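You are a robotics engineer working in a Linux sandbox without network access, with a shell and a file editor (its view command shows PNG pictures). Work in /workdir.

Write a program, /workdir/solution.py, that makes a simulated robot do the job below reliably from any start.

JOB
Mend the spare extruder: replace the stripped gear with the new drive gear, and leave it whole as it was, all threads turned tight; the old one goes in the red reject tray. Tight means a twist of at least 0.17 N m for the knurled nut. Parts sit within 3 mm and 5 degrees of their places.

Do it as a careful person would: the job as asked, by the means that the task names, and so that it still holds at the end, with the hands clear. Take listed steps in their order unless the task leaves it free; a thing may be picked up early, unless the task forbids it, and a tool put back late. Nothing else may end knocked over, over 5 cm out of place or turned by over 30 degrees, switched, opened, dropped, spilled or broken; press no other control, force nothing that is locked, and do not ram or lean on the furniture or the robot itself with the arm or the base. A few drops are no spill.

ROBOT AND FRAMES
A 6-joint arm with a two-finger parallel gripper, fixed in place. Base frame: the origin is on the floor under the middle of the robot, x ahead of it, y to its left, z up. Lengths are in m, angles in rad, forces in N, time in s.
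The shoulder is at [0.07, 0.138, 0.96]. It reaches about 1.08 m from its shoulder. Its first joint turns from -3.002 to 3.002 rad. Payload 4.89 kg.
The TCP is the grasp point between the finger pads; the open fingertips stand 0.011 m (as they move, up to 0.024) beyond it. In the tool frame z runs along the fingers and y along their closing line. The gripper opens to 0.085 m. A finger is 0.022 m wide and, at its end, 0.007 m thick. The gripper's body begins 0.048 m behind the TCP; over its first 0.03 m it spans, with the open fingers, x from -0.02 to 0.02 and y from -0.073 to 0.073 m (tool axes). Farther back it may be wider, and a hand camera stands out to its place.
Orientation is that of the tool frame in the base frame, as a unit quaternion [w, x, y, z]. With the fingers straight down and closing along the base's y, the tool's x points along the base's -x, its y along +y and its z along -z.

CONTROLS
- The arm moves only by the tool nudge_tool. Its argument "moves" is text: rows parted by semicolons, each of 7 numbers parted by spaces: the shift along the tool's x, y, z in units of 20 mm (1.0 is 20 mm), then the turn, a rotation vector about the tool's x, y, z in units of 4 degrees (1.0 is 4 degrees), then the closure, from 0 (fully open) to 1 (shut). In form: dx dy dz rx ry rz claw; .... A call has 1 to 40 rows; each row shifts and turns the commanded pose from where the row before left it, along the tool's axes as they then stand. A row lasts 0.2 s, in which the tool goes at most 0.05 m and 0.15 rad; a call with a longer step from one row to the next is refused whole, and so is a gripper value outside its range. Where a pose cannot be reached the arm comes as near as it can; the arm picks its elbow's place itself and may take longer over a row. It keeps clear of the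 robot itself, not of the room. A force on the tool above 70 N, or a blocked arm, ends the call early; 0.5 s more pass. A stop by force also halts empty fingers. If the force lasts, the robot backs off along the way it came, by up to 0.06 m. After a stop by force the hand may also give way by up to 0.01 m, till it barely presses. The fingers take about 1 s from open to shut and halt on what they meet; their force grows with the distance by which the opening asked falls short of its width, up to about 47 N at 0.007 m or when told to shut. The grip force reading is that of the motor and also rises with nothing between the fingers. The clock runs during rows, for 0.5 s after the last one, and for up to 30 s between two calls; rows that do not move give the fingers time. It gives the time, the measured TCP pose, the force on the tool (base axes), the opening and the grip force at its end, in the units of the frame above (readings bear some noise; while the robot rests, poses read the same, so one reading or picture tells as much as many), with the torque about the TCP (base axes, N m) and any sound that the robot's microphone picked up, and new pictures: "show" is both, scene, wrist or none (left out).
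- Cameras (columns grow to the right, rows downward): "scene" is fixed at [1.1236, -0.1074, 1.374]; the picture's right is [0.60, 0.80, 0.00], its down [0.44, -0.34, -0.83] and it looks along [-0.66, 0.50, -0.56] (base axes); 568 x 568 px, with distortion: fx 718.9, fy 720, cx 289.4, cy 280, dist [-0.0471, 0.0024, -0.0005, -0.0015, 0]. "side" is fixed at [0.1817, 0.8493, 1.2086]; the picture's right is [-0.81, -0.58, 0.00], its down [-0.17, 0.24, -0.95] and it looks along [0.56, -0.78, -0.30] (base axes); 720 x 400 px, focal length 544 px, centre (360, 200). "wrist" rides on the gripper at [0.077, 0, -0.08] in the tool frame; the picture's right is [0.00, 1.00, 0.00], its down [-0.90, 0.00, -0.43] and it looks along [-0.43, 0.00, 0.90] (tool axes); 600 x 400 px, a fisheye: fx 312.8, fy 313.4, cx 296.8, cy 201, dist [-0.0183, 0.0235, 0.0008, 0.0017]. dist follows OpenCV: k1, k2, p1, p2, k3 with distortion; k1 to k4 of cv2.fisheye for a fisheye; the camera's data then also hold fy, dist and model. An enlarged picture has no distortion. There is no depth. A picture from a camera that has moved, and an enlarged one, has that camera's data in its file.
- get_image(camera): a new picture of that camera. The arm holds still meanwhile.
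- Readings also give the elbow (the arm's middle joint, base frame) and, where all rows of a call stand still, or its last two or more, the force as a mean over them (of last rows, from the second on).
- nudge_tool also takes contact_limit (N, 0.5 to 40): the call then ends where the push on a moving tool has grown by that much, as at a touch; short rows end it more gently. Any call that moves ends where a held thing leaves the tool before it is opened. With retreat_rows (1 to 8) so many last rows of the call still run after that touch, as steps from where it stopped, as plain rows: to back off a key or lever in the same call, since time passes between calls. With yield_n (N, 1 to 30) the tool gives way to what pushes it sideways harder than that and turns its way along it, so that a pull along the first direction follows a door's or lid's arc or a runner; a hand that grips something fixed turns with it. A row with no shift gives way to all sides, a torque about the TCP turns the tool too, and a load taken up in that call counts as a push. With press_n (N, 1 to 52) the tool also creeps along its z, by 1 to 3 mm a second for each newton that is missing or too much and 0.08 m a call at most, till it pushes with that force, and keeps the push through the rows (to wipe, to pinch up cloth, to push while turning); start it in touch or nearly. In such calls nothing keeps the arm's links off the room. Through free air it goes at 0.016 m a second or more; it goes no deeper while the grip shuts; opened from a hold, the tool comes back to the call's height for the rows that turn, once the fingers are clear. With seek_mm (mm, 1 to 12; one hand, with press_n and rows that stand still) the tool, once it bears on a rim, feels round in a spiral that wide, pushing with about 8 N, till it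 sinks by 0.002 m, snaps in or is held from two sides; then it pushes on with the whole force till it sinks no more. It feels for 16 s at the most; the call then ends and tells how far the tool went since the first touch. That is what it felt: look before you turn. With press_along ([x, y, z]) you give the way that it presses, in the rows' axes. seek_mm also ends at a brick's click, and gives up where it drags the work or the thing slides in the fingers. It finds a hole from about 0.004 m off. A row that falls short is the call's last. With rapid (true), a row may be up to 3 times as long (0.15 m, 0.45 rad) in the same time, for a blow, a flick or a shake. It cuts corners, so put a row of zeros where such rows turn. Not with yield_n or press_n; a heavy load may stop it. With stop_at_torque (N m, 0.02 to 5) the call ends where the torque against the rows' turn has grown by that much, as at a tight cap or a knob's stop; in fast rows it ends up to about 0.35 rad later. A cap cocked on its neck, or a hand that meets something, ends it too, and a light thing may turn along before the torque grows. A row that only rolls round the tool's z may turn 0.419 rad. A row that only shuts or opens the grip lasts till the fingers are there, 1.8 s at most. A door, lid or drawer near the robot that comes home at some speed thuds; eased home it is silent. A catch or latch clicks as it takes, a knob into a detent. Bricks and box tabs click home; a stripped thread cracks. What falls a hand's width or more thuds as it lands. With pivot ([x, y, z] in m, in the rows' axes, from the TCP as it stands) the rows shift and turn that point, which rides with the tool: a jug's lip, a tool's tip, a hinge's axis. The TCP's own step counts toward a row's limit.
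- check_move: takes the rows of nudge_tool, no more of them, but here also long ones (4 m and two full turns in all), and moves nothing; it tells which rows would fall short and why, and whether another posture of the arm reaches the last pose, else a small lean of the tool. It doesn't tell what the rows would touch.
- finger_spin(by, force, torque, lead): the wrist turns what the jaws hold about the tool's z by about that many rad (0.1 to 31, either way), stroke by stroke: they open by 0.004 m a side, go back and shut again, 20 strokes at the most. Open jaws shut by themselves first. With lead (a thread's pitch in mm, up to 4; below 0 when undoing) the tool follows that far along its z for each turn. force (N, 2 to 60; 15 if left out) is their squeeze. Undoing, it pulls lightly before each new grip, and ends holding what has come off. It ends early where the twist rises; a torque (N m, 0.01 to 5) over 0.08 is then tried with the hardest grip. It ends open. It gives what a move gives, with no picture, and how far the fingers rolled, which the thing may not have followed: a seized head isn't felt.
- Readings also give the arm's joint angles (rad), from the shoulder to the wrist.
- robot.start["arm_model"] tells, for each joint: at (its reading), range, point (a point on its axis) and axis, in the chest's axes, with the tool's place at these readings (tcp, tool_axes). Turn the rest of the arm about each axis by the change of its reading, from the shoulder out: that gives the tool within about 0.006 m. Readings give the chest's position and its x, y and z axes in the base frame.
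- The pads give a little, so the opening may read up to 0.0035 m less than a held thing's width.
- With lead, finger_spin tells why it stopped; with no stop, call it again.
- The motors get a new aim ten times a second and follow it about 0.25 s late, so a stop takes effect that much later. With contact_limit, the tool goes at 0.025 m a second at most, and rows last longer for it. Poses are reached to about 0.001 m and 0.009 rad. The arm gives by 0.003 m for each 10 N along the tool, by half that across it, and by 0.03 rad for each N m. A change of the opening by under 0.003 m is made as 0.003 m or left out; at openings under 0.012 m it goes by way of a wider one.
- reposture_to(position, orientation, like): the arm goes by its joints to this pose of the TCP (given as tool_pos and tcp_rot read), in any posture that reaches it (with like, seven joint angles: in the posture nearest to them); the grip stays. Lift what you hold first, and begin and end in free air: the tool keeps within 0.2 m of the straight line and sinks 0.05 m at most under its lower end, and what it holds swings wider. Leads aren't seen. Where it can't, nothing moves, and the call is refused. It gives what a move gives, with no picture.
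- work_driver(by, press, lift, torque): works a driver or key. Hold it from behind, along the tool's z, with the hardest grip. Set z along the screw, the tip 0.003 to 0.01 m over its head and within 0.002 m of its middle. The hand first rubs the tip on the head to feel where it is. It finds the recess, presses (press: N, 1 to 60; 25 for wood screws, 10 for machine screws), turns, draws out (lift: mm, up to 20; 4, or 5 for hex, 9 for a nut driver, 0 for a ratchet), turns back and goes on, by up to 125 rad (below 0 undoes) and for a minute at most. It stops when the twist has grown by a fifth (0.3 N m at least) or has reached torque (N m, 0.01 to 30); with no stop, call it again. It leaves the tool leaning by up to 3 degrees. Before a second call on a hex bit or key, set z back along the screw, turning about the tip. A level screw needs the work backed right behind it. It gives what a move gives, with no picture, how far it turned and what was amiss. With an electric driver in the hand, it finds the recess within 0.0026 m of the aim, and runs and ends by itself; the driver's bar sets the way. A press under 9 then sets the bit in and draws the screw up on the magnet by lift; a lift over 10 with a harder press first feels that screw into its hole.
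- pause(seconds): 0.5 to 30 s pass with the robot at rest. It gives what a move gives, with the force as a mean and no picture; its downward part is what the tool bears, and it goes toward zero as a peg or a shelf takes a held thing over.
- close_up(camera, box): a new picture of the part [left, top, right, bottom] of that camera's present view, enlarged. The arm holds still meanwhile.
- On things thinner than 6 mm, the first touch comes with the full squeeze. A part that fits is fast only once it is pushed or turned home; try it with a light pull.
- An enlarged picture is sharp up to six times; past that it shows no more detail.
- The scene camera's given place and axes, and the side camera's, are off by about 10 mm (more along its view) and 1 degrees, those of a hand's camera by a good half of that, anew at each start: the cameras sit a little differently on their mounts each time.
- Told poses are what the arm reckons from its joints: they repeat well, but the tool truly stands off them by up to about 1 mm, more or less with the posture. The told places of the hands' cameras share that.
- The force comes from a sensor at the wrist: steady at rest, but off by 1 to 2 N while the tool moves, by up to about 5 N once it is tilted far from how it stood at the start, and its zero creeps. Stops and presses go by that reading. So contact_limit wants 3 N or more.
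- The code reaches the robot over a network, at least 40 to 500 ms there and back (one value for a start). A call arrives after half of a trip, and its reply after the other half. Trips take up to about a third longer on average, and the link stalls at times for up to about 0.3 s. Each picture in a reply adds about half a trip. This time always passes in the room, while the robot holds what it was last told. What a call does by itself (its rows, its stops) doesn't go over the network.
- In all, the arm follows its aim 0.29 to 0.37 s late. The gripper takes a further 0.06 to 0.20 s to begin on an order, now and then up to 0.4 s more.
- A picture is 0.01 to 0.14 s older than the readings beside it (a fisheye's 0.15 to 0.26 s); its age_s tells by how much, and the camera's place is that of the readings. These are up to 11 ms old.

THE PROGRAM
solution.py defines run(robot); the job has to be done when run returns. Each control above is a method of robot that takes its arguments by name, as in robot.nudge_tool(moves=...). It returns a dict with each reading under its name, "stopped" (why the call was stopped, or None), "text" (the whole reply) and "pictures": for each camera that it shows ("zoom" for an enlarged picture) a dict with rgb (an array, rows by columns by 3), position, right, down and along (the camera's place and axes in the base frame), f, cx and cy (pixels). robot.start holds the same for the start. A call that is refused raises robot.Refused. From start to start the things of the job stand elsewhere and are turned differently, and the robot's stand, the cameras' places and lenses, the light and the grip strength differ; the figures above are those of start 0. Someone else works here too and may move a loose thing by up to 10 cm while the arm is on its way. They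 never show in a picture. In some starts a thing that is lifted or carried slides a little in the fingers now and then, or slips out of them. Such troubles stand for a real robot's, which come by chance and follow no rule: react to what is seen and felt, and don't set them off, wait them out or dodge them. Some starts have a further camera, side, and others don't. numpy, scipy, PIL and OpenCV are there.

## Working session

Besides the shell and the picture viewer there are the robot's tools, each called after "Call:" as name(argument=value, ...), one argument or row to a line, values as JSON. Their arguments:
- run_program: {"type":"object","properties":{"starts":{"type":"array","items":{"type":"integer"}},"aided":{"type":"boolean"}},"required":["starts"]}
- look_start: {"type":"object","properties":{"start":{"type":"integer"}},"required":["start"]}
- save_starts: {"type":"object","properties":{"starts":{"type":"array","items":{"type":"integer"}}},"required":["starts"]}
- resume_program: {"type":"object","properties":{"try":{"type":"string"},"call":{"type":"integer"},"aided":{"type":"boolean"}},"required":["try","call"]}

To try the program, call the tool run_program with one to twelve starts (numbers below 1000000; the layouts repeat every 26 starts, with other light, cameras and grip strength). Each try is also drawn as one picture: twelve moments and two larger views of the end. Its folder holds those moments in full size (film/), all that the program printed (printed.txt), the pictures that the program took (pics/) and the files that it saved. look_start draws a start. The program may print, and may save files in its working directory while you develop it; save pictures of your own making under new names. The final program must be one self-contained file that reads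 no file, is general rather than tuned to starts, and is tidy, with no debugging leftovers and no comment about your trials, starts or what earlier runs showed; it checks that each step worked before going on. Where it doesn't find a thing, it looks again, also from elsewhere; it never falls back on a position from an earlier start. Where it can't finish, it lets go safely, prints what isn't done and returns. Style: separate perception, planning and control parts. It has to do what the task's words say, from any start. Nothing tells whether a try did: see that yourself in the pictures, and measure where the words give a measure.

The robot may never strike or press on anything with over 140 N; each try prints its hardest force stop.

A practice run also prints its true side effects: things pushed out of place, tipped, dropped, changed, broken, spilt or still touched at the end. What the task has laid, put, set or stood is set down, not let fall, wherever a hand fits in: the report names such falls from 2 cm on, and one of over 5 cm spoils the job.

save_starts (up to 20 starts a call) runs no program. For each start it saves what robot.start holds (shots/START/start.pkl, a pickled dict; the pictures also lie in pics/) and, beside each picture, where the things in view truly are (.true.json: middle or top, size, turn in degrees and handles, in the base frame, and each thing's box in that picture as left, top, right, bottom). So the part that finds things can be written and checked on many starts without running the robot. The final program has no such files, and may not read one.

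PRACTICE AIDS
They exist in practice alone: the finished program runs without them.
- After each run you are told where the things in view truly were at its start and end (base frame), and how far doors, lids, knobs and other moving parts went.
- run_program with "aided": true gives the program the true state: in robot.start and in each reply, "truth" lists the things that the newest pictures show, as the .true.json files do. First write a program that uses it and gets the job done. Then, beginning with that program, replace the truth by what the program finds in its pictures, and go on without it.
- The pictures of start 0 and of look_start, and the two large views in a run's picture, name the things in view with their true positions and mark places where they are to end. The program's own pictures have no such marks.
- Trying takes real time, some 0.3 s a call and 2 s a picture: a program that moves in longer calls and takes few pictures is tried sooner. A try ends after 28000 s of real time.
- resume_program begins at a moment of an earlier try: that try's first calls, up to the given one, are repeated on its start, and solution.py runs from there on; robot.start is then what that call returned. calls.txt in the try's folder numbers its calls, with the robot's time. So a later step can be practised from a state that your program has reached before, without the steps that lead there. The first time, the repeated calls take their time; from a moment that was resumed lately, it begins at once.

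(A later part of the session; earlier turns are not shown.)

```bash
cd /workdir; sed -n 1,420p src/c_perception.py
```

```text
# ======================================================================================
# Perception
# ======================================================================================

FINGER_REACH = ([0, 0.017, 0.025, 0.042, 0.055, 0.068, 0.085],
                [0.0242, 0.0246, 0.0242, 0.0223, 0.0201, 0.0168, 0.0112])


def finger_reach(opening):
    """How far the fingertips stand beyond the TCP."""
    return float(np.interp(opening, *FINGER_REACH))


def finger_shape(opening):
    half, tip = opening / MM / 2, finger_reach(opening) / MM
    shape = Shape()
    for side in (1, -1):
        shape.solid(oblong(24, 9.5, 0, side * (half + 4)), tip - 40, tip + 1)
        shape.solid(oblong(24, 16, 0, side * (half + 12)), tip - 75, tip - 18)
    return shape


# Colours by the log ratios red/green (u) and green/blue (v), which shade hardly changes.
COLOURS = {
    "teal": lambda u, v: (u < -0.35) & (np.abs(v) < 0.3),
    "yellow": lambda u, v: (v > 0.65) & (u > 0) & (u < 0.45 * v),
    "orange": lambda u, v: (u > 0.45) & (v > 0.35) & (v < 2.2 * u),
    "red": lambda u, v: (u > 0.5) & (v < 0.2),
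}


class View:
    """One picture with its camera; `mount` corrects the told camera pose."""

    def __init__(self, picture, mount, tool=None, opening=0.0):
        self.rgb = picture["rgb"]
        self.size = np.array(self.rgb.shape[1::-1])
        self.told = Pose(np.array([picture[key] for key in ("right", "down", "along")]).T,
                         np.array(picture["position"]))
        self.pose = self.told @ mount
        self.focal = np.array([picture["f"], picture.get("fy", picture["f"])])
        self.centre = np.array([picture["cx"], picture["cy"]])
        self.fisheye = np.array(picture["dist"]) if picture.get("model") == "fisheye" else None
        self.tool = tool
        self.blockers = [(finger_shape(opening), tool)] if tool else []
        self.lab = cv2.cvtColor(self.rgb.astype(np.float32) / 255, cv2.COLOR_RGB2Lab)
        log = np.log(cv2.GaussianBlur(self.rgb.astype(np.float32), (0, 0), 1) + 8)
        self.chroma = log[..., :2] - log[..., 1:]
        self._slopes = {}

    def mask(self, colour):
        bright = self.lab[..., 0] > 8
        return (COLOURS[colour](self.chroma[..., 0], self.chroma[..., 1]) & bright).astype(np.uint8)

    def remount(self, mount):
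        self.pose = self.told @ mount

    def _bend(self, angle):
        return 1 + np.polyval([*self.fisheye[::-1], 0], angle ** 2)

    def project(self, points):
        local = self.pose.inv(points)
        if self.fisheye is None:
            return local[..., :2] / np.maximum(local[..., 2:], 1e-6) * self.focal + self.centre
        angle = np.arctan2(norm(local[..., :2]), local[..., 2])[..., None]
        return unit(local[..., :2]) * angle * self._bend(angle) * self.focal + self.centre

    def ray(self, pixels):
        flat = (pixels - self.centre) / self.focal
        if self.fisheye is not None:
            angle = bent = norm(flat)[..., None]
            for _ in range(4):
                angle = bent / self._bend(angle)
            flat = unit(flat) * np.tan(np.minimum(angle, 1.5))
        return unit(np.concatenate([flat, np.ones_like(flat[..., :1])], -1) @ self.pose.R.T)

    def on_plane(self, pixels, height):
        rays = self.ray(pixels)
        return self.pose.p + rays * ((height - self.pose.p[2]) / np.minimum(rays[..., 2:], -0.05))

    def inside(self, pixels, border=3):
        return ((pixels > border) & (pixels < self.size - 1 - border)).all(-1)

    def hidden(self, points, others=()):
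        hidden = np.zeros(len(points), bool)
        for shape, pose in [*self.blockers, *others]:
            hidden |= shape.hides(pose.inv(points), pose.inv(self.pose.p))
        return hidden

    def visible(self, shape, pose, others=()):
        """Points and tangents of the shape's edges that this picture should show."""
        points, tangents, normals1, normals2 = shape.edges.transpose(1, 0, 2)
        to_eye = unit(pose.inv(self.pose.p) - points)
        a, b = (to_eye * normals1).sum(1), (to_eye * normals2).sum(1)
        facing = np.where(shape.outline_only, a * b < 0, np.maximum(a, b) > 0.1)
        points, tangents = pose(points[facing]), tangents[facing] @ pose.R.T
        shown = self.inside(self.project(points)) & ~self.hidden(points, [(shape, pose), *others])
        return points[shown], tangents[shown]

    def slopes(self, blur):
        """The colour gradient along columns and rows, at the nearest octave of blur (in pixels)."""
        blur = 2 ** int(np.clip(round(np.log2(blur)), 0, 3))
        if blur not in self._slopes:
            smooth = cv2.GaussianBlur(self.lab, (0, 0), blur)
            self._slopes[blur] = [cv2.Sobel(smooth, -1, *axis, scale=blur / 8) for axis in ((1, 0), (0, 1))]
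        return self._slopes[blur]

    def _across_and_along(self, pixels, directions, blur):
        """Strength of the colour change across and along the given directions."""
        dx, dy = (cv2.remap(slope, pixels.astype(np.float32), None, cv2.INTER_LINEAR)
                  for slope in self.slopes(blur))
        tx, ty = directions[..., :1], directions[..., 1:]
        return norm(dx * ty - dy * tx), norm(dx * tx + dy * ty)

    def _trace(self, points, tangents):
        pixels = self.project(points)
        scale = self.focal[0] / norm(points.mean(0) - self.pose.p)
        return pixels, unit(self.project(points + tangents * 1e-4) - pixels), scale

    def edges_near(self, points, tangents, reach):
        """For each edge point the nearest edge in the picture, as a plane through the eye.

        Gives the planes' normals, the points' distances from them and the edges' weights."""
        pixels, along, scale = self._trace(points, tangents)
        across = along[:, ::-1] * [1, -1]
        step = max(reach * scale / 8, 0.35)
        steps = np.arange(-9, 10)
        line = pixels[:, None] + (steps * step)[:, None] * across[:, None]
        strength, skew = self._across_and_along(line, along[:, None], step)
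        before, here, after = strength[:, :-2], strength[:, 1:-1], strength[:, 2:]
        merit = np.maximum(here - skew[:, 1:-1], 0) * (here >= before) * (here >= after)
        best = (np.sqrt(merit) * np.exp(-0.5 * (steps[1:-1] / 6) ** 2)).argmax(1)
        a, b, c, merit = (values[np.arange(len(best)), best] for values in (before, here, after, merit))
        offset = steps[1:-1][best] + np.clip(0.5 * (a - c) / np.minimum(a - 2 * b + c, -1e-6), -1, 1)
        hits = pixels + (offset * step)[:, None] * across
        normals = unit(np.cross(self.ray(hits), self.ray(hits + along)))
        return normals, ((points - self.pose.p) * normals).sum(1), merit / (merit + 1.0)

    def support(self, points, tangents, shifts, tolerance):
        """How well the picture bears out these edges (-1 to 1), for each shift of them."""
        _, along, scale = self._trace(points, tangents)
        across, skew = self._across_and_along(self.project(points + shifts[:, None]), along, tolerance * scale)
        return ((across - skew) / (across + skew + 1.0)).mean(1)


@dataclass
class Patch:
    """A patch of colour, laid onto a level plane."""
    centre: np.ndarray
    yaw: float
    length: float
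    width: float
    eye: np.ndarray


def patches(view, mask, height):
    mask = cv2.morphologyEx(mask, cv2.MORPH_CLOSE, np.ones((3, 3), np.uint8))
    found = []
    for contour in cv2.findContours(mask, cv2.RETR_EXTERNAL, cv2.CHAIN_APPROX_NONE)[0]:
        if cv2.contourArea(contour) >= 30:
            flat = view.on_plane(contour[:, 0].astype(float), height)[:, :2]
            centre, (a, b), angle = cv2.minAreaRect((flat / MM).astype(np.float32))
            found.append(Patch(np.r_[np.array(centre) * MM, height], (angle + 90 * (b > a)) * DEG,
                               max(a, b) * MM, min(a, b) * MM, view.pose.p))
    return found


def spot_extruder(views, bench):
    """Patches of the yellow cover over the teal plate, at most one a view, on which the views agree best."""
    def covers(view):
        plates = [p for p in patches(view, view.mask("teal"), bench + 57 * MM) if 0.04 < p.length < 0.22]
        return [p for p in patches(view, view.mask("yellow"), bench + NUT_SEAT * MM) if 0.06 < p.length < 0.2
                and any(norm(p.centre - plate.centre) < 0.09 for plate in plates)]

    seen = [sorted(covers(view), key=lambda p: -p.length) for view in views]
    groups = [[near[0] for near in ([p for p in found if norm(p.centre - seed.centre) < 0.07] for found in seen) if near]
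              for seed in itertools.chain(*seen)]
    return max(groups, key=lambda group: sum(p.length ** 3 for p in group), default=[])


def twists(turns=(), shifts=()):
    """The motions open to a fit, as columns of (rotation vector, shift)."""
    return np.array([*(np.r_[axis, 0, 0, 0] for axis in turns), *(np.r_[0, 0, 0, axis] for axis in shifts)]).T


SEEN, SURE = 0.36, 0.5      # scores from which a pose is believed, and from which none better is sought
FREE = twists(np.eye(3), np.eye(3))
UPRIGHT = twists([UP], np.eye(3))
SLIDING = twists([UP], [EX, EY])


def fit(shape, pose, views, freedom, reaches, others=(), mount=None, mount_freedom=None):
    """Move the pose, and the camera's mount if given, till the shape's edges lie on the pictures'."""
    for reach in reaches:
        pivot, rows = pose(shape.middle), []
        for view in views:
            if mount:
                view.remount(mount)
            points, tangents = view.visible(shape, pose, others)
            if len(points) < 10:
                continue
            normals, misses, weights = view.edges_near(points, tangents, reach * MM)
            slopes = np.c_[np.cross(points - pivot, normals), normals] @ freedom
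            if mount:
                camera = np.c_[np.cross(points - view.pose.p, normals) @ view.pose.R, normals @ view.pose.R]
                slopes = np.c_[slopes, -camera @ mount_freedom]
            rows.append((slopes, misses, weights))
        if not rows:
            break
        slopes, misses, weights = (np.concatenate(column) for column in zip(*rows))
        damping = np.diag(1e-3 * (slopes ** 2).mean(0) + 1e-7)
        step = np.zeros(slopes.shape[1])
        for _ in range(5):
            trust = weights / (1 + ((misses + slopes @ step) / (0.3 * reach * MM)) ** 2) ** 2
            step = -np.linalg.solve(slopes.T @ (slopes * trust[:, None]) + damping, slopes.T @ (trust * misses))
        twist = freedom @ step[:freedom.shape[1]]
        pose = Pose(rot(twist[:3]), pivot + twist[3:]) @ pose.shifted(-pivot)
        if mount:
            twist = mount_freedom @ step[freedom.shape[1]:]
            mount = mount @ Pose(rot(twist[:3]), twist[3:])
    return (pose, mount) if mount else pose


@dataclass(frozen=True, eq=False)
class Match:
    """A pose with its score in the worst view, and the evidence summed over all edges in all views."""
    pose: Pose
    score: float
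    evidence: float


def judge(shape, pose, views, others=()):
    scores, evidence = [], 0.0
    for view in views:
        points, tangents = view.visible(shape, pose, others)
        scores.append(view.support(points, tangents, np.zeros((1, 3)), 0.3 * MM)[0] if len(points) >= 25 else 0)
        evidence += len(points) * (scores[-1] - 0.25)
    return Match(pose, min(scores), evidence)


def strongest(matches):
    return max(matches, key=lambda match: match.evidence)


def best_match(shape, guesses, shifts, tolerance, views, freedom, others=()):
    """Try each guess at each shift, fit the most promising ones, and give the best."""
    ranked = []
    for guess in guesses:
        total = np.zeros(len(shifts))
        for view in views:
            points, tangents = view.visible(shape, guess, others)
            if len(points) >= 25:
                few = np.linspace(0, len(points) - 1, min(len(points), 80)).astype(int)
                total += view.support(points[few], tangents[few], shifts, tolerance)
        ranked.append((total.max(), guess.shifted(shifts[total.argmax()])))
    ranked.sort(key=lambda entry: -entry[0])
    reaches = np.maximum(np.array([2, 1.5, 1, 0.7, 0.5, 0, 0]) * tolerance / MM, 0.7)
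    return strongest(judge(shape, fit(shape, pose, views, freedom, reaches, others), views, others)
                     for _, pose in ranked[:6])


def spins(kind, pose, step=10 * DEG):
    """A round part's pose at each turn about its own axis that looks different."""
    return [pose @ level(yaw=a) for a in np.arange(0, kind.symmetry - 1e-6, step)] if kind.round else [pose]


def cube(half, step, half_z=None):
    def axis(extent):
        return np.arange(-round(extent / step), round(extent / step) + 1) * step
    return grid(axis(half), axis(half), axis(half if half_z is None else half_z))


def track(kind, pose, views, others):
    """Match a part that still rests about where it was."""
    return best_match(kind.shape, spins(kind, pose), cube(4 * MM, MM, 0), MM, views, SLIDING, others)


def attitudes(kind, roll, yaw):
    """The ways in which a part may lie at this tilt; a long one lies near the given yaw."""
    if kind.round:
        bearings = [0] if roll in (0, 180) else np.arange(0, 360, 45 if roll < 30 else 20) * DEG
        return [pose for bearing in bearings
                for pose in spins(kind, level(yaw=bearing) @ Pose(rot(EX * roll * DEG), np.zeros(3)), 15 * DEG)]
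    pitches = (0, 7, -7, 15, -15, 25, -25) if kind.jaws else (0,)
    return [Pose(rot(UP * (yaw + turn * DEG)) @ rot(EY * pitch * DEG) @ rot(EX * side * DEG), np.zeros(3))
            for turn in (0, 4, -4, 8, -8) for pitch in pitches for side in {roll % 360, -roll % 360}]


def locate(kind, near, yaw, views, others):
    """Match a part that lies anyhow, with its middle near the given point."""
    matches = []
    for roll in kind.rolls:
        guesses = [pose.shifted(near - pose(kind.shape.middle)) for pose in attitudes(kind, roll, yaw)]
        matches.append(best_match(kind.shape, guesses, cube(12 * MM, 3 * MM), 2 * MM, views, FREE, others))
        say('    roll', roll, 'tilt %.0f' % (matches[-1].pose.tilt / DEG), '%.2f %.0f' % (matches[-1].score, matches[-1].evidence))  #DEV
        if len(matches) >= 2 and strongest(matches).score > SURE:
            break
    return strongest(matches)


def locate_in_hand(kind, expected, view):
    """Match a held part, which may have slid or tipped between the pads."""
    x, y, z = view.tool.R.T
    spin = [expected.R[:, 2]] if kind.round else []
    guesses = spins(kind, expected)
    firm = best_match(kind.shape, guesses, np.zeros((1, 3)), 0.7 * MM, [view], twists(spin, [x, y]))
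    pivot = expected(kind.shape.middle)
    guesses = [Pose(rot(y * tip), pivot) @ pose.shifted(-pivot)
               for tip in np.arange(-35, 36, 5) * DEG for pose in guesses]
    shifts = grid(*[np.arange(-10, 10.1, 2) * MM] * 2) @ [x, z]
    slid = best_match(kind.shape, guesses, shifts, 1.5 * MM, [view], twists([*spin, y], [x, y, z]))
    say('  in hand: firm', np.round(view.tool.R.T @ (firm.pose.p - expected.p) / MM, 2), '%.2f' % firm.score, 'slid', np.round(view.tool.R.T @ (slid.pose(kind.shape.middle) - pivot) / MM, 2), 'tip %.1f' % (np.cross(expected.R[:, 2], slid.pose.R[:, 2]) @ y / DEG), '%.2f' % slid.score)  #DEV
    return firm if abs((firm.pose.p - expected.p) @ x) < 0.7 * MM and firm.score > slid.score - 0.03 else slid


def has_colour(part, pose, view):
    """Whether the picture shows the part's colour at this pose; tells the two gears apart."""
    if part.shape is not GEAR.shape:
        return True
    outline = cv2.convexHull(view.project(pose(part.shape.skin)).astype(np.int32))
    inside = cv2.fillConvexPoly(np.zeros(view.rgb.shape[:2], np.uint8), outline, 1) > 0
    return (view.mask("orange")[inside].sum() > 0.25 * inside.sum()) == (part.colour == "orange")


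def assembly(frame):
    """The closed extruder's loose parts, as things that hide others."""
    nuts = [(NUT.shape, frame @ level([x * MM, 0, NUT_SEAT * MM])) for x in (-STUD_X, STUD_X)]
    return [(GEAR.shape, frame @ level(UP * GEAR_SEAT * MM)), *nuts,
            (COVER.shape, frame @ level(UP * COVER_SEAT * MM))]


def reconcile(views, places, frame, freedom, mount, mount_freedom):
    """The frame's pose and the camera's mount, given the place at which each view has the closed extruder."""
    # Each view sees it displaced by the mount's error, which turns with the hand.
    rows = np.vstack([np.c_[freedom[3:], -view.pose.R @ mount_freedom[3:]] for view in views])
    motion, error = np.split(np.linalg.lstsq(rows, np.ravel(places - frame.p), rcond=None)[0], [freedom.shape[1]])
    frame, mount = frame.shifted(freedom[3:] @ motion), mount @ level(mount_freedom[3:] @ error)
    frame, mount = fit(FRAME.shape, frame, views, freedom, (4, 3, 3, 2, 2, 1.5, 1, 1), assembly(frame),
                       mount, mount_freedom)
    say('  calibrated', np.round(frame.p, 4), '%.2f' % (frame.yaw / DEG), np.round(rotvec(mount.R) / DEG, 2), np.round(mount.p / MM, 2), [round(float(judge(FRAME.shape, frame, [v], assembly(frame)).score), 2) for v in views])  #DEV
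    if judge(FRAME.shape, frame, views, assembly(frame)).score < SURE:
        raise Trouble("the pictures of the extruder do not agree")
    return frame, mount


def calibrate(views, frame):
    """The frame's pose and the camera's mount, from views at several yaws. These leave the height uncertain."""
    cover = frame @ level(UP * COVER_SEAT * MM)
    shape = COVER.shape.carrying([(shape, cover.inv @ pose) for shape, pose in assembly(frame) if shape is NUT.shape])
    guesses = [cover @ level(yaw=turn * DEG) for turn in (0, 3, -3, 6, -6)]
    seen = [best_match(shape, guesses, cube(0.024, 0.003), 2 * MM, [view], UPRIGHT).pose for view in views]
    frame = level(frame.p, np.angle(sum(np.exp(1j * pose.yaw) for pose in seen)))
    sideways = [EX, unit(np.cross(EX, views[0].told.R.T @ views[0].tool.R[:, 2]))]
    places = np.array([pose.p for pose in seen]) - UP * COVER_SEAT * MM
    return reconcile(views, places, frame, UPRIGHT, level(), twists(np.eye(3), sideways))


def triangulate(sightings):
    """The point nearest to the lines of sight of patches seen from several places; whole patches count most."""
    across = [(np.eye(3) - np.outer(*[unit(p.centre - p.eye)] * 2)) * p.length ** 6 for p in sightings]
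    return np.linalg.solve(sum(across), sum(a @ p.eye for a, p in zip(across, sightings)))


class Bench:
    """The bench top: where it is bare, and how high the unnamed things on it may stand."""
    CELL, HALF, LAYER, LAYERS = 0.005, 0.55, 0.01, 27
    BOARD_SIZE, BOARD_HEIGHT, PEG_HEIGHT = 0.11, 0.009, 0.03

    def __init__(self, views, centre):
        self.z = centre[2]
        self.origin = centre[:2] - self.HALF
        steps = np.arange(0, 2 * self.HALF, self.CELL)
        self.cells = (self.origin + grid(steps, steps)).reshape(len(steps), len(steps), 2)
        self.wood = self._wood_colour(views, centre)
        masks = [ndimage.binary_erosion(self.wood_mask(view)) for view in views]
        votes = np.array([self._from_above(view, mask, 0) for view, mask in zip(views, masks)])
        wooden = ndimage.binary_opening(np.nansum(votes, 0) > 0.45 * np.isfinite(votes).sum(0), iterations=2)
        pieces, _ = ndimage.label(wooden)
        wooden = pieces == np.bincount(pieces[wooden]).argmax()
        hull = cv2.convexHull(cv2.findNonZero(wooden.astype(np.uint8)))
        self.extent = cv2.fillConvexPoly(np.zeros(wooden.shape, np.uint8), hull, 1) > 0
        self.ground = self._parts_board(views, wooden)
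        self.bare = wooden & (self.ground == 0)
        # Whatever lies between the camera and bare wood is empty.
        filled = [~np.any([self._from_above(view, mask, layer * self.LAYER) > 0 for view, mask in zip(views, masks)], 0)
                  for layer in range(self.LAYERS)]
        heights = np.cumprod(filled, 0).sum(0) * self.LAYER * ndimage.binary_erosion(self.extent, iterations=4)
        self.heights = np.maximum(ndimage.grey_dilation(ndimage.grey_opening(heights, 2), 5), self.ground)

    @staticmethod
    def _wood_colour(views, centre):
        samples = []
        for view in views:
            pixels = view.project(centre + cube(0.2, 0.01, 0))
            columns, rows = pixels[view.inside(pixels)].astype(int).T
            samples.append(view.chroma[rows, columns])
        samples = np.vstack(samples)
        return np.median(samples[((samples > 0.04) & (samples < 0.5)).all(1)], 0)

    def wood_mask(self, view):
        u, v = np.moveaxis(view.chroma - self.wood, -1, 0)
        like = (u + v > -0.17) & (u + v < 0.45) & (np.abs(u - v) < 0.17) & (view.lab[..., 0] > 25)
        return ndimage.binary_opening(like, iterations=2)

    def _from_above(self, view, image, height):
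        """An image of a view, laid out on the cells at some height over the bench; NaN where unseen."""
        pixels = view.project(np.dstack([self.cells, np.full(self.cells.shape[:2], self.z + height)]))
        values = cv2.remap(image.astype(np.float32), pixels.astype(np.float32), None, cv2.INTER_NEAREST)
        return np.where(view.inside(pixels), values, np.nan)

    def _parts_board(self, views, wooden):
        """Heights of the square board with its peg, whose wood is paler and yellower than the bench's on all four sides."""
        lab = [[self._from_above(view, view.lab[..., i], self.BOARD_HEIGHT) for view in views] for i in range(3)]
        light, a, b = np.ma.median(np.ma.masked_invalid(lab), 1).filled(0)
        hue = np.arctan2(b, a)
        pale_wood = (light > np.median(light[wooden])) & (b > 0.5 * np.median(b[wooden]))
        yellower = (np.clip(hue - np.median(hue[wooden]), 0, 0.25) * pale_wood).astype(np.float32)
        half, best = self.BOARD_SIZE / 2, (0.03, np.zeros(wooden.shape))
```

```bash
cd /workdir; sed -n 420,520p src/c_perception.py; cat src/d_planning.py
```

```text
        half, best = self.BOARD_SIZE / 2, (0.03, np.zeros(wooden.shape))
        for yaw in np.arange(0, 90, 5) * DEG:
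            axes = rot(UP * yaw)[:2, :2]
            x, y = (cube(0.1, self.CELL, 0)[:, :2] @ axes).T.reshape(2, 41, 41)
            strips = [(np.abs(u - half - 0.01) < 0.01) & (np.abs(v) < half) for u, v in ((x, y), (-x, y), (y, x), (-y, x))]
            inside, *sides = (cv2.filter2D(yellower, -1, area / area.sum())
                              for area in (np.maximum(np.abs(x), np.abs(y)) < half, *strips))
            contrast = (inside - (np.max(sides, 0) + np.mean(sides, 0)) / 2) * self.extent
            if contrast.max() > best[0]:
                apart = np.abs((self.cells - self.cells.reshape(-1, 2)[contrast.argmax()]) @ axes).max(-1)
                best = contrast.max(), np.select([apart < 0.008, apart < half + 0.002], [self.PEG_HEIGHT, self.BOARD_HEIGHT])
        say('  board contrast %.3f' % best[0])  #DEV
        return best[1]

    def read(self, layer, points):
        index = np.clip(((points[..., :2] - self.origin) / self.CELL).round().astype(int), 0, len(layer) - 1)
        return layer[index[..., 0], index[..., 1]]

    def under(self, points, margin):
        """The cells under the outline of these points, widened by the margin."""
        corners = ((points[:, :2] - self.origin) / self.CELL).round().astype(np.int32)
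        inside = cv2.fillConvexPoly(np.zeros(self.bare.shape, np.uint8), cv2.convexHull(corners[:, ::-1].copy()), 1)
        return ndimage.distance_transform_edt(inside == 0) * self.CELL <= margin

    def explain(self, part):
        """Leave a thing that has been recognised to its own, exact shape."""
        under = self.under(part.pose(part.shape.skin), 0.025)
        self.heights[under] = self.ground[under]


def apart(places, count):
    """The first few of these (point, yaw) places that do not lie on each other."""
    kept = []
    for point, yaw in places:
        if all(norm(point - other) > 0.02 for other, _ in kept):
            kept.append((point, yaw))
        if len(kept) == count:
            break
    return kept


def sightings(part, views, near, bench):
    """Points, each with a yaw, at which wide views show a patch like the part; the likeliest first."""
    size = 0.144 if part.kind is FRAME else np.ptp(part.shape.skin[:, 0])
    height = bench.z + (0.057 if part.kind is FRAME else part.shape.middle[2])
    found = [patch for view in views for patch in patches(
        view, view.mask(part.colour) if part.colour else (~bench.wood_mask(view)).astype(np.uint8), height)
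        if 0.6 * size < patch.length < 1.7 * size]
    found.sort(key=lambda patch: norm(patch.centre - near) + 3 * abs(patch.length - size))
    return apart(((patch.centre, patch.yaw) for patch in found), 3)


def scan(kind, views, floor, others):
    """Points over the floor points at which the views show the edges of a round part; the likeliest first."""
    centre, best, middles = floor.mean(0), np.full(len(floor), -1.0), floor.copy()
    for attitude in (pose for roll in kind.rolls for pose in attitudes(kind, roll, 0)[::1 + 2 * (roll % 180 > 0)]):
        pose = attitude.shifted(centre - attitude(kind.shape.middle) * [1, 1, 0] - UP * attitude(kind.shape.skin)[:, 2].min())
        scores = []
        for view in views:
            points, tangents = view.visible(kind.shape, pose)
            few = np.linspace(0, len(points) - 1, 50).astype(int)
            scores.append(view.support(points[few], tangents[few], floor - centre, 1.5 * MM) if len(points) else best * 0)
        better = np.mean(scores, 0) > best
        best[better] = np.mean(scores, 0)[better]
        middles[better] = floor[better] + pose(kind.shape.middle) - centre
    for shape, pose in others:
        best[(norm(middles - pose(shape.middle)) < 0.012) & (shape is kind.shape)] = -1
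    return apart(((point, 0.0) for point in middles[np.argsort(-best)]), 4)


class Camera:
    """Takes the hand camera's pictures."""

    def __init__(self, robot, hand):
        self.robot, self.hand = robot, hand
        self.mount = level()
        first = View(robot.start["pictures"]["wrist"], self.mount)
        self.on_tool, self.lens = hand.measured.pose.inv @ first.told, first

    def _view(self, picture, of_load=False):
        view = View(picture, self.mount, self.hand.measured.pose, self.hand.opening)
        if self.hand.load and not of_load:
            view.blockers.append((self.hand.load.shape, view.tool @ self.hand.hold))
        return view

    def wide(self):
        return self._view(self.robot.get_image(camera="wrist")["pictures"]["wrist"])

    def close(self, point, radius, of_load=False):
        self.lens.pose = self.hand.measured.pose @ self.on_tool @ self.mount
        half = self.lens.focal[0] * np.arctan(radius / norm(point - self.lens.pose.p))
        half = np.clip(half, 50, self.lens.size.min() / 2 - 1)
        centre = np.clip(self.lens.project(point), half, self.lens.size - half)
        box = [int(value) for value in (*(centre - half), *(centre + half))]
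        return self._view(self.robot.close_up(camera="wrist", box=box)["pictures"]["zoom"], of_load)


# ======================================================================================
# Planning
# ======================================================================================

DOWN = np.diag([-1.0, 1.0, -1.0])
ARM_AXIS = np.array([0.06, 0.0, 0.96])      # the first joint's axis, at the shoulder's height
ARM_LENGTH, ARM_OFFSET, WRIST_LENGTH, HAND_LENGTH = 0.817, 0.134, 0.1, 0.242
ROLL_RANGE = 167 * DEG
CLEARANCE = 8 * MM
JAW_PLAY = 10 * MM                          # how much wider than the part the fingers open


def bearing(point):
    """The first joint's angle when the wrist is over this point."""
    x, y, _ = point - ARM_AXIS
    return np.arctan2(y, x) - np.arcsin(min(ARM_OFFSET / np.hypot(x, y), 1))


def outward(point):
    return unit((point - ARM_AXIS) * [1, 1, 0])


@dataclass(frozen=True, eq=False)
class Aim:
    """A pose of the tool as place, yaw (counted as the wrist winds) and lean off the vertical."""
    p: np.ndarray
    yaw: float
    lean: np.ndarray = field(default_factory=lambda: np.zeros(3))

    @staticmethod
    def of(pose):
        axis = np.cross(-UP, pose.R[:, 2])
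        lean = unit(axis) * np.arctan2(norm(axis), -pose.R[2, 2])
        ahead = bearing(pose.p - HAND_LENGTH * pose.R[:, 2])
        return Aim(pose.p, ahead + wrap(Pose(rot(-lean) @ pose.R @ DOWN, pose.p).yaw - ahead), lean)

    def pose(self):
        return Pose(rot(self.lean) @ rot(UP * self.yaw) @ DOWN, self.p)

    def shifted(self, shift):
        return Aim(self.p + shift, self.yaw, self.lean)

    def turned(self, angle, about):
        """Turned about the vertical through a point."""
        turn = rot(UP * angle)
        return Aim(about + turn @ (self.p - about), self.yaw + angle, turn @ self.lean)

    def blend(self, other, t):
        return Aim(self.p + t * (other.p - self.p), self.yaw + t * (other.yaw - self.yaw),
                   self.lean + t * (other.lean - self.lean))

    def angle_to(self, other):
        return abs(other.yaw - self.yaw) + norm(other.lean - self.lean)

    def wrist(self):
        """The middles of the two wrist housings."""
        outer = self.p - HAND_LENGTH * self.pose.R[:, 2]
        sideways = heading(bearing(outer) + np.pi / 2)
        return outer, outer + WRIST_LENGTH * unit(np.cross(sideways, self.pose.R[:, 2]))

    @property
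    def slack(self):
        """How much farther the arm could stretch."""
        return ARM_LENGTH - np.sqrt(max(norm(self.wrist[1] - ARM_AXIS) ** 2 - ARM_OFFSET ** 2, 0))

    @property
    def reachable(self):
        winding = abs(self.yaw - bearing(self.wrist[0])) + 0.35 * norm(self.lean)
        return self.slack > 4 * MM and winding < ROLL_RANGE

    def drawn_in(self):
        """Moved towards the robot as far as it takes to be within reach."""
        aim = self
        for _ in range(20):
            if aim.slack < 6 * MM:
                aim = aim.shifted(outward(aim.p) * (aim.slack - 8 * MM))
        return aim


@functools.lru_cache(maxsize=None)
def _hand_points(opening):
    half, tip = opening / 2, finger_reach(opening * MM) / MM
    outline = [(11, half, tip), (11, half + 7, tip), (11, half + 7.5, tip - 11), (11, half + 9, tip - 22),
               (13, half + 16, tip - 32), (14, half + 24, tip - 41),
               *np.linspace((14, half + 32, tip - 47), (16, min(64 + half / 5, 70), -62 - 0.3 * opening), 4)]
    fingers = [(x * reach, side * y, z) for reach, y, z in outline for x in (-1, -0.5, 0, 0.5, 1) for side in (1, -1)]
    body = [(*point, z) for z in (-80, -110, -140, -170, -200) for point in circle(48)[::5]]
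    camera = grid([50, 78, 104], [-24, 0, 24], [-62, -95, -125])
    box = grid([-70], [-30, 0, 30], [-76, -105, -135])
    return np.vstack([fingers, grid([-20, 0, 20], [-20, 0, 20], [-46]), body, camera, box]) * MM


def hand_points(opening):
    """Points on the outside of the hand, in the tool's frame."""
    return _hand_points(round(opening / MM))


HOUSING = 0.065 * unit(grid(*[[-1, 0, 1]] * 3))


class Room:
    """All that the hand has to keep clear of."""

    def __init__(self, bench, parts):
        self.bench, self.parts = bench, parts
        self.snags = []         # poses of the tool in which it met something
        self.spoilt = []        # places where a part did not come to rest on the bench

    @property
    def placed(self):
        return [part for part in self.parts if part.pose]

    def others(self, part):
        return [(other.shape, other.pose) for other in self.placed if other is not part]

    def depth(self, points):
        """How deep each point lies in the bench or a known part; negative in free air."""
        depth = self.bench.z - points[:, 2]
        for part in self.placed:
            near = norm(points - part.middle) < part.shape.radius + 0.02
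            if near.any():
                depth[near] = np.maximum(depth[near], part.shape.depth(part.pose.inv(points[near])))
        return depth

    def risk(self, aim, points, margin=CLEARANCE):
        """A cost for coming close to things with these points of the tool; infinite where the aim is impossible."""
        if not aim.reachable:
            return np.inf
        points = np.vstack([aim.pose(points), *(centre + HOUSING for centre in aim.wrist)])
        depth = self.depth(points).max()
        if depth > 0:
            return np.inf
        heights = self.bench.read(self.bench.heights, points)
        clutter = np.clip(self.bench.z + heights + margin - points[:, 2], 0, 0.03)[heights > 0]
        snags = sum(norm(snag.p - aim.p) < 0.02 and snag.angle_to(aim) < 25 * DEG for snag in self.snags)
        return 10 * max(depth + margin, 0) + 5 * clutter.max(initial=0) + clutter.sum() + 0.2 * snags

    def floor(self, centre, radius, step):
        """Points on the bench, or on what stands on it, within a radius of a place."""
        points = centre + cube(radius, step, 0)
        points = points[norm(points - centre) <= radius]
        points[:, 2] = ground = self.bench.z + self.bench.read(self.bench.ground, points)
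        for height in self.bench.z + np.arange(0.002, 0.1, 0.002):
            inside = self.depth(np.c_[points[:, :2], np.full(len(points), height)]) > 0
            points[inside, 2] = np.maximum(height + MM, ground[inside])
        return points


def cheapest(options, penalty, what):
    """The option with the least cost plus penalty; the penalties are worked out only as needed."""
    best, least = None, np.inf
    for cost, option in sorted(options, key=lambda entry: entry[0]):
        if cost >= least:
            break
        cost += penalty(option)
        if cost < least:
            best, least = option, cost
    if best is None:
        raise Trouble(f"no way to {what}")
    return best


def plan_path(start, goal, points, room):
    """Waypoints of a short, low way that keeps the given points of the tool clear of things."""
    def legs(path):
        return zip([start, *path], path)

    def risk(path):
        total = 0
        for a, b in legs(path):
            count = int(max(norm(b.p - a.p) / 0.01, a.angle_to(b) / 0.15))
            total += sum(min(room.risk(a.blend(b, (i + 0.5) / count), points), 50) for i in range(count))
        return total

    paths = []
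    rises = (0, 0.015, 0.035, 0.06, 0.1, 0.15, 0.22)
    for first, last in itertools.product(rises, rises):
        a, b = start.shifted(UP * first).drawn_in(), goal.shifted(UP * last).drawn_in()
        ends = ([a] if first else []), ([b] if last else []) + [goal]
        middle = a.blend(b, 0.5)
        paths += [ends[0] + via + ends[1] for via in ([], [middle.shifted(-0.12 * outward(middle.p))])]
    return cheapest([(sum(norm(b.p - a.p) for a, b in legs(path)), path) for path in paths], risk, "travel")


def survey_aims(centre):
    """High poses from which the wide lens sees the bench around a point from several sides."""
    out = outward(centre)
    left, base = np.cross(UP, out), centre - 0.09 * out + UP * 0.29
    stations = ((-0.14, 85), (0.12, 85), (0.14, 0), (-0.12, 0), (-0.08, -85), (0.14, -85))
    return [Aim(base + left * side, bearing(centre) + turn * DEG).drawn_in() for side, turn in stations]


def plan_view(target, distance, yaw, points, room, unlike=None):
    """A pose that points the hand at a target, near the given yaw, and seeing it from another side than `unlike`."""
    def eye(aim):
        return unit(aim.pose([0.077, 0, -0.08]) - target)

    options = []
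    for lean, turn, back in itertools.product((0, 12, 25, 40), np.arange(-180, 181, 20) * DEG, (0, 0.05, 0.1)):
        aim = Aim(target, yaw + turn, np.cross(-UP, outward(target)) * lean * DEG)
        aim = aim.shifted(-aim.pose.R[:, 2] * (distance + back))
        if unlike is None or eye(aim) @ eye(unlike) < np.cos(24 * DEG):
            options.append((0.05 * abs(turn) + 0.2 * lean * DEG + 2 * back, aim))
    return cheapest(options, lambda aim: room.risk(aim, points), "look at the place")


def best_attitude(kind, hold, width):
    """How to tilt a held part to set it down as nearly upright as the hand allows.

    Gives the tilt that is left, the part's rotation, and how far the fingers then reach below it."""
    axis = unit(hold.R[1] * [1, 1, 0]) if kind.round else EX
    tilts = np.array(sorted(range(-175, 181, 5), key=abs)) * DEG
    downs = np.outer(np.cos(tilts), -UP) + np.outer(np.sin(tilts), np.cross(axis, UP))
    foot = (kind.shape.skin @ downs.T).max(0)
    fall = (hold.inv(hand_points(width + JAW_PLAY)) @ downs.T).max(0) - foot
    allowed = np.where((tilts == 0) | kind.round, -0.4 * MM, 9 * MM)
    possible = (fall < allowed) & (downs @ hold.R[2] > np.cos(68 * DEG))
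    wrong = np.minimum(np.abs(tilts), np.pi - np.abs(tilts)) if kind.scrap else np.abs(tilts)
    best = np.argmin(np.where(possible, wrong, np.inf))
    return (wrong[best] if possible[best] else np.inf), rot(axis * tilts[best]), max(fall[best], 0)


@dataclass(frozen=True, eq=False)
class Grasp:
    hold: Pose      # the part in the tool's frame
    width: float
    cost: float

    @property
    def opening(self):
        return self.width + JAW_PLAY


@functools.lru_cache(maxsize=None)
def grasps(kind):
    """All ways to take a part. Square and deep ones, and ones that set it upright, cost least."""
    found = []
    for jaw, side, swing in itertools.product(kind.jaws, (1, -1), np.arange(-180, 180, 10) * DEG):
        width, y = jaw.width * MM, side * np.array(jaw.axis, float)
        z = rot(y * swing) @ (EY if y[2] else -UP)
        axes = np.array([np.cross(y, z), y, z])
        for across, deeper in itertools.product((0, 4, -4, 7, -7), (0, 3, 6, -2)):
            on_pad = np.array([across * MM, 0, finger_reach(width) - (jaw.depth + deeper) * MM])
            hold = Pose(axes, on_pad - axes @ jaw.point * MM)
            if jaw.depth + deeper < 2 or kind.shape.depth(hold.inv(hand_points(width + MM))).max() > -0.2 * MM:
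                continue
            cost = (best_attitude(kind, hold, width)[0] + 0.15 * np.arccos(abs(z[2])) + 0.01 * abs(across)
                    + 0.01 * abs(deeper) + 0.03 * (deeper < 0) + 0.03 * kind.jaws.index(jaw))
            turns = np.arange(0, 180, 15) * DEG if kind.round else [0]
            found += [Grasp(hold @ level(yaw=turn), width, cost) for turn in turns if np.isfinite(cost)]
    return found


def squared(part):
    """The part's pose; a round one's is spun so that its x axis is level."""
    if not part.kind.round:
        return part.pose
    z = part.pose.R[:, 2]
    x = unit(np.cross(UP, z)) if abs(z[2]) < 0.99 else unit(EX - z * z[0])
    return Pose(np.c_[x, np.cross(z, x), z], part.pose.p)


HOVER = 0.03


def backed_off(aim, distance=HOVER):
    return aim.shifted(-aim.pose.R[:, 2] * distance)


def plan_grasp(part, room, yaw):
    """The best grasp for a part as it lies, with the tool's aim."""
    pose, options = squared(part), []
    for grasp in grasps(part.kind):
        R = pose.R @ grasp.hold.R.T
        if R[2, 2] < -np.cos(62 * DEG):
            turn = abs(wrap(np.arctan2(-R[0, 1], R[1, 1]) - yaw))
            options.append((grasp.cost + 0.1 * np.arccos(min(-R[2, 2], 1)) + 0.02 * turn, grasp))

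    def risk(grasp):
        aim = Aim.of(pose @ grasp.hold.inv)
        total = room.risk(aim, np.vstack([hand_points(grasp.opening), hand_points(grasp.width + MM)]), 2 * MM)
        for distance in (HOVER, HOVER / 2):
            if np.isfinite(total):
                total += room.risk(backed_off(aim, distance), hand_points(grasp.opening), 2 * MM)
        return total if aim.shifted(UP * 0.02).reachable else np.inf

    grasp = cheapest(options, risk, f"take the {part.name}")
    return grasp, Aim.of(pose @ grasp.hold.inv)


def plan_placing(part, hold, goals, rise, opening, room, yaw):
    """Of the (cost, pose) goals for a held part the best, with the tool's aim. A round part may be spun."""
    options = []
    for cost, goal in goals:
        aim = Aim.of(goal @ hold.inv)
        turns = yaw - aim.yaw + np.arange(-180, 180, 15) * DEG if part.kind.round else [0]
        for turn in turns:
            options.append((cost + 0.03 * abs(aim.yaw + turn - yaw), (aim, turn, goal(part.shape.middle))))

    def spun(option):
        aim, turn, centre = option
        return Aim.of(aim.turned(turn, centre).pose)

    def risk(option):
        aim = spun(option)
        return sum(room.risk(aim.shifted(UP * height), hand_points(opening), 2 * MM) for height in (MM, rise))

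    return spun(cheapest(options, risk, f"put the {part.name} down"))


def resting(part, attitude, point):
    """The pose in which a part with this attitude stands on a point."""
    skin = part.shape.skin @ attitude.T
    return Pose(attitude, point - (attitude @ part.shape.middle) * [1, 1, 0] - UP * skin[:, 2].min())


def free_space(room, without=()):
    """For each cell of the bench, the distance to the nearest thing or edge."""
    bare = room.bench.bare.copy()
    for part in room.placed:
        if part not in without:
            bare &= ~room.bench.under(part.pose(part.shape.skin), 0)
    return ndimage.distance_transform_edt(bare) * Bench.CELL


def parking_goals(part, attitude, near, room):
    """(Cost, pose) for bare places near a point, away from things and from the bench's edge."""
    bench, space = room.bench, free_space(room)
    inland = ndimage.distance_transform_edt(bench.extent) * Bench.CELL
    spots = bench.cells[::3, ::3][space[::3, ::3] > 0.028]
    spots = np.c_[spots, np.full(len(spots), bench.z)][norm(spots - near[:2]) < 0.33]
    goals = []
    for yaw in [0] if part.kind.round else np.arange(0, 360, 20) * DEG:
        pose = resting(part, rot(UP * yaw) @ attitude, np.zeros(3))
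        footprints = spots[:, None] + pose(part.shape.skin)
        room_left, margin = bench.read(space, footprints).min(1), bench.read(inland, footprints).min(1)
        costs = (norm((spots - near)[:, :2]) + 4 * np.maximum(0.045 - room_left, 0)
                 + 2 * np.maximum(0.11 - margin, 0)
                 + sum(0.15 * (norm((spots - place)[:, :2]) < 0.05) for place in room.spoilt))
        goals += [(cost, pose.shifted(spot)) for cost, spot, left in zip(costs, spots, room_left) if left > 0.016]
    goals = (goal for goal in sorted(goals, key=lambda entry: entry[0])
             if Aim(goal[1].p + UP * 0.14, 0).slack > 0.02)
    return list(itertools.islice(goals, 60 if part.kind.round else 300))


def nut_aim(frame, stud, tips, yaw):
    """Straight over a stud, with the fingertips this far above the cover."""
    return Aim(frame(stud.p) + UP * (tips + finger_reach(NUT.jaws[0].width * MM)), yaw)


def across_yaw(frame, stud, low, high):
    """The yaw between two offsets from the arm's bearing at which the jaws close most nearly across the cover."""
    ahead = bearing(frame(stud.p))
    yaws = ahead + np.arange(low, high + 1e-6, DEG)
    return yaws[np.argmin(np.abs(wrap(yaws - frame.yaw, np.pi)) + 1e-3 * np.abs(yaws - ahead))]


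def plan_slide(frame, studs, riders, room):
    """The shortest slide over bare bench that brings both nuts well within reach."""
    def slack(shift):
        return min(nut_aim(frame.pose.shifted(shift), stud, 0.027, 0).slack for stud in studs)

    if slack(np.zeros(3)) > 8 * MM:
        return None
    inward = np.arctan2(*-outward(frame.pose.p)[1::-1])
    shifts = [heading(inward + turn) * length for turn in np.arange(-70, 71, 10) * DEG
              for length in np.arange(0.01, 0.15, 0.005)]
    options = [(norm(shift), shift) for shift in shifts if slack(shift) > 14 * MM]
    return cheapest(options, lambda shift: slide_risk(frame, shift, riders, room), "bring the extruder within reach")


def slide_risk(frame, shift, riders, room):
    """A cost for the share of the ground swept by the extruder that is not known to be bare."""
    bench, skin = room.bench, frame.pose(frame.shape.skin)
    swept = bench.under(np.vstack([skin, skin + shift]), 0.005) & ~bench.under(skin, 0.015)
    return 0.002 * np.sum(swept & (free_space(room, [frame, *riders]) == 0))


def plan_handle(frame, shift, room, yaw):
    """Where to hold the closed extruder by its cover for a slide."""
    height = (COVER_SEAT - 4) * MM + finger_reach(28 * MM)
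    options = []
    for x, side, lean in itertools.product((0, 0.015, -0.015, 0.03, -0.03), (0, np.pi), (0, 10 * DEG)):
        aim = Aim.of(Aim(frame([x, 0, height]), frame.yaw + side, np.cross(-UP, outward(frame.p)) * lean).pose)
        options.append((3 * abs(x) + 2 * lean + 0.02 * abs(aim.yaw - yaw), aim))

    def risk(aim):
        stations = (aim, backed_off(aim), backed_off(aim).shifted(shift))
        return sum(room.risk(station, hand_points(0.042), 2 * MM) for station in stations)

    return cheapest(options, risk, "take hold of the extruder")


def stroke_tips(height):
    """How far above the cover the fingertips go for a nut at this height: on its knurl, yet passing the cover's blocks."""
    return np.clip(height + 6.5 * MM, 8.5 * MM, 11.5 * MM)
```

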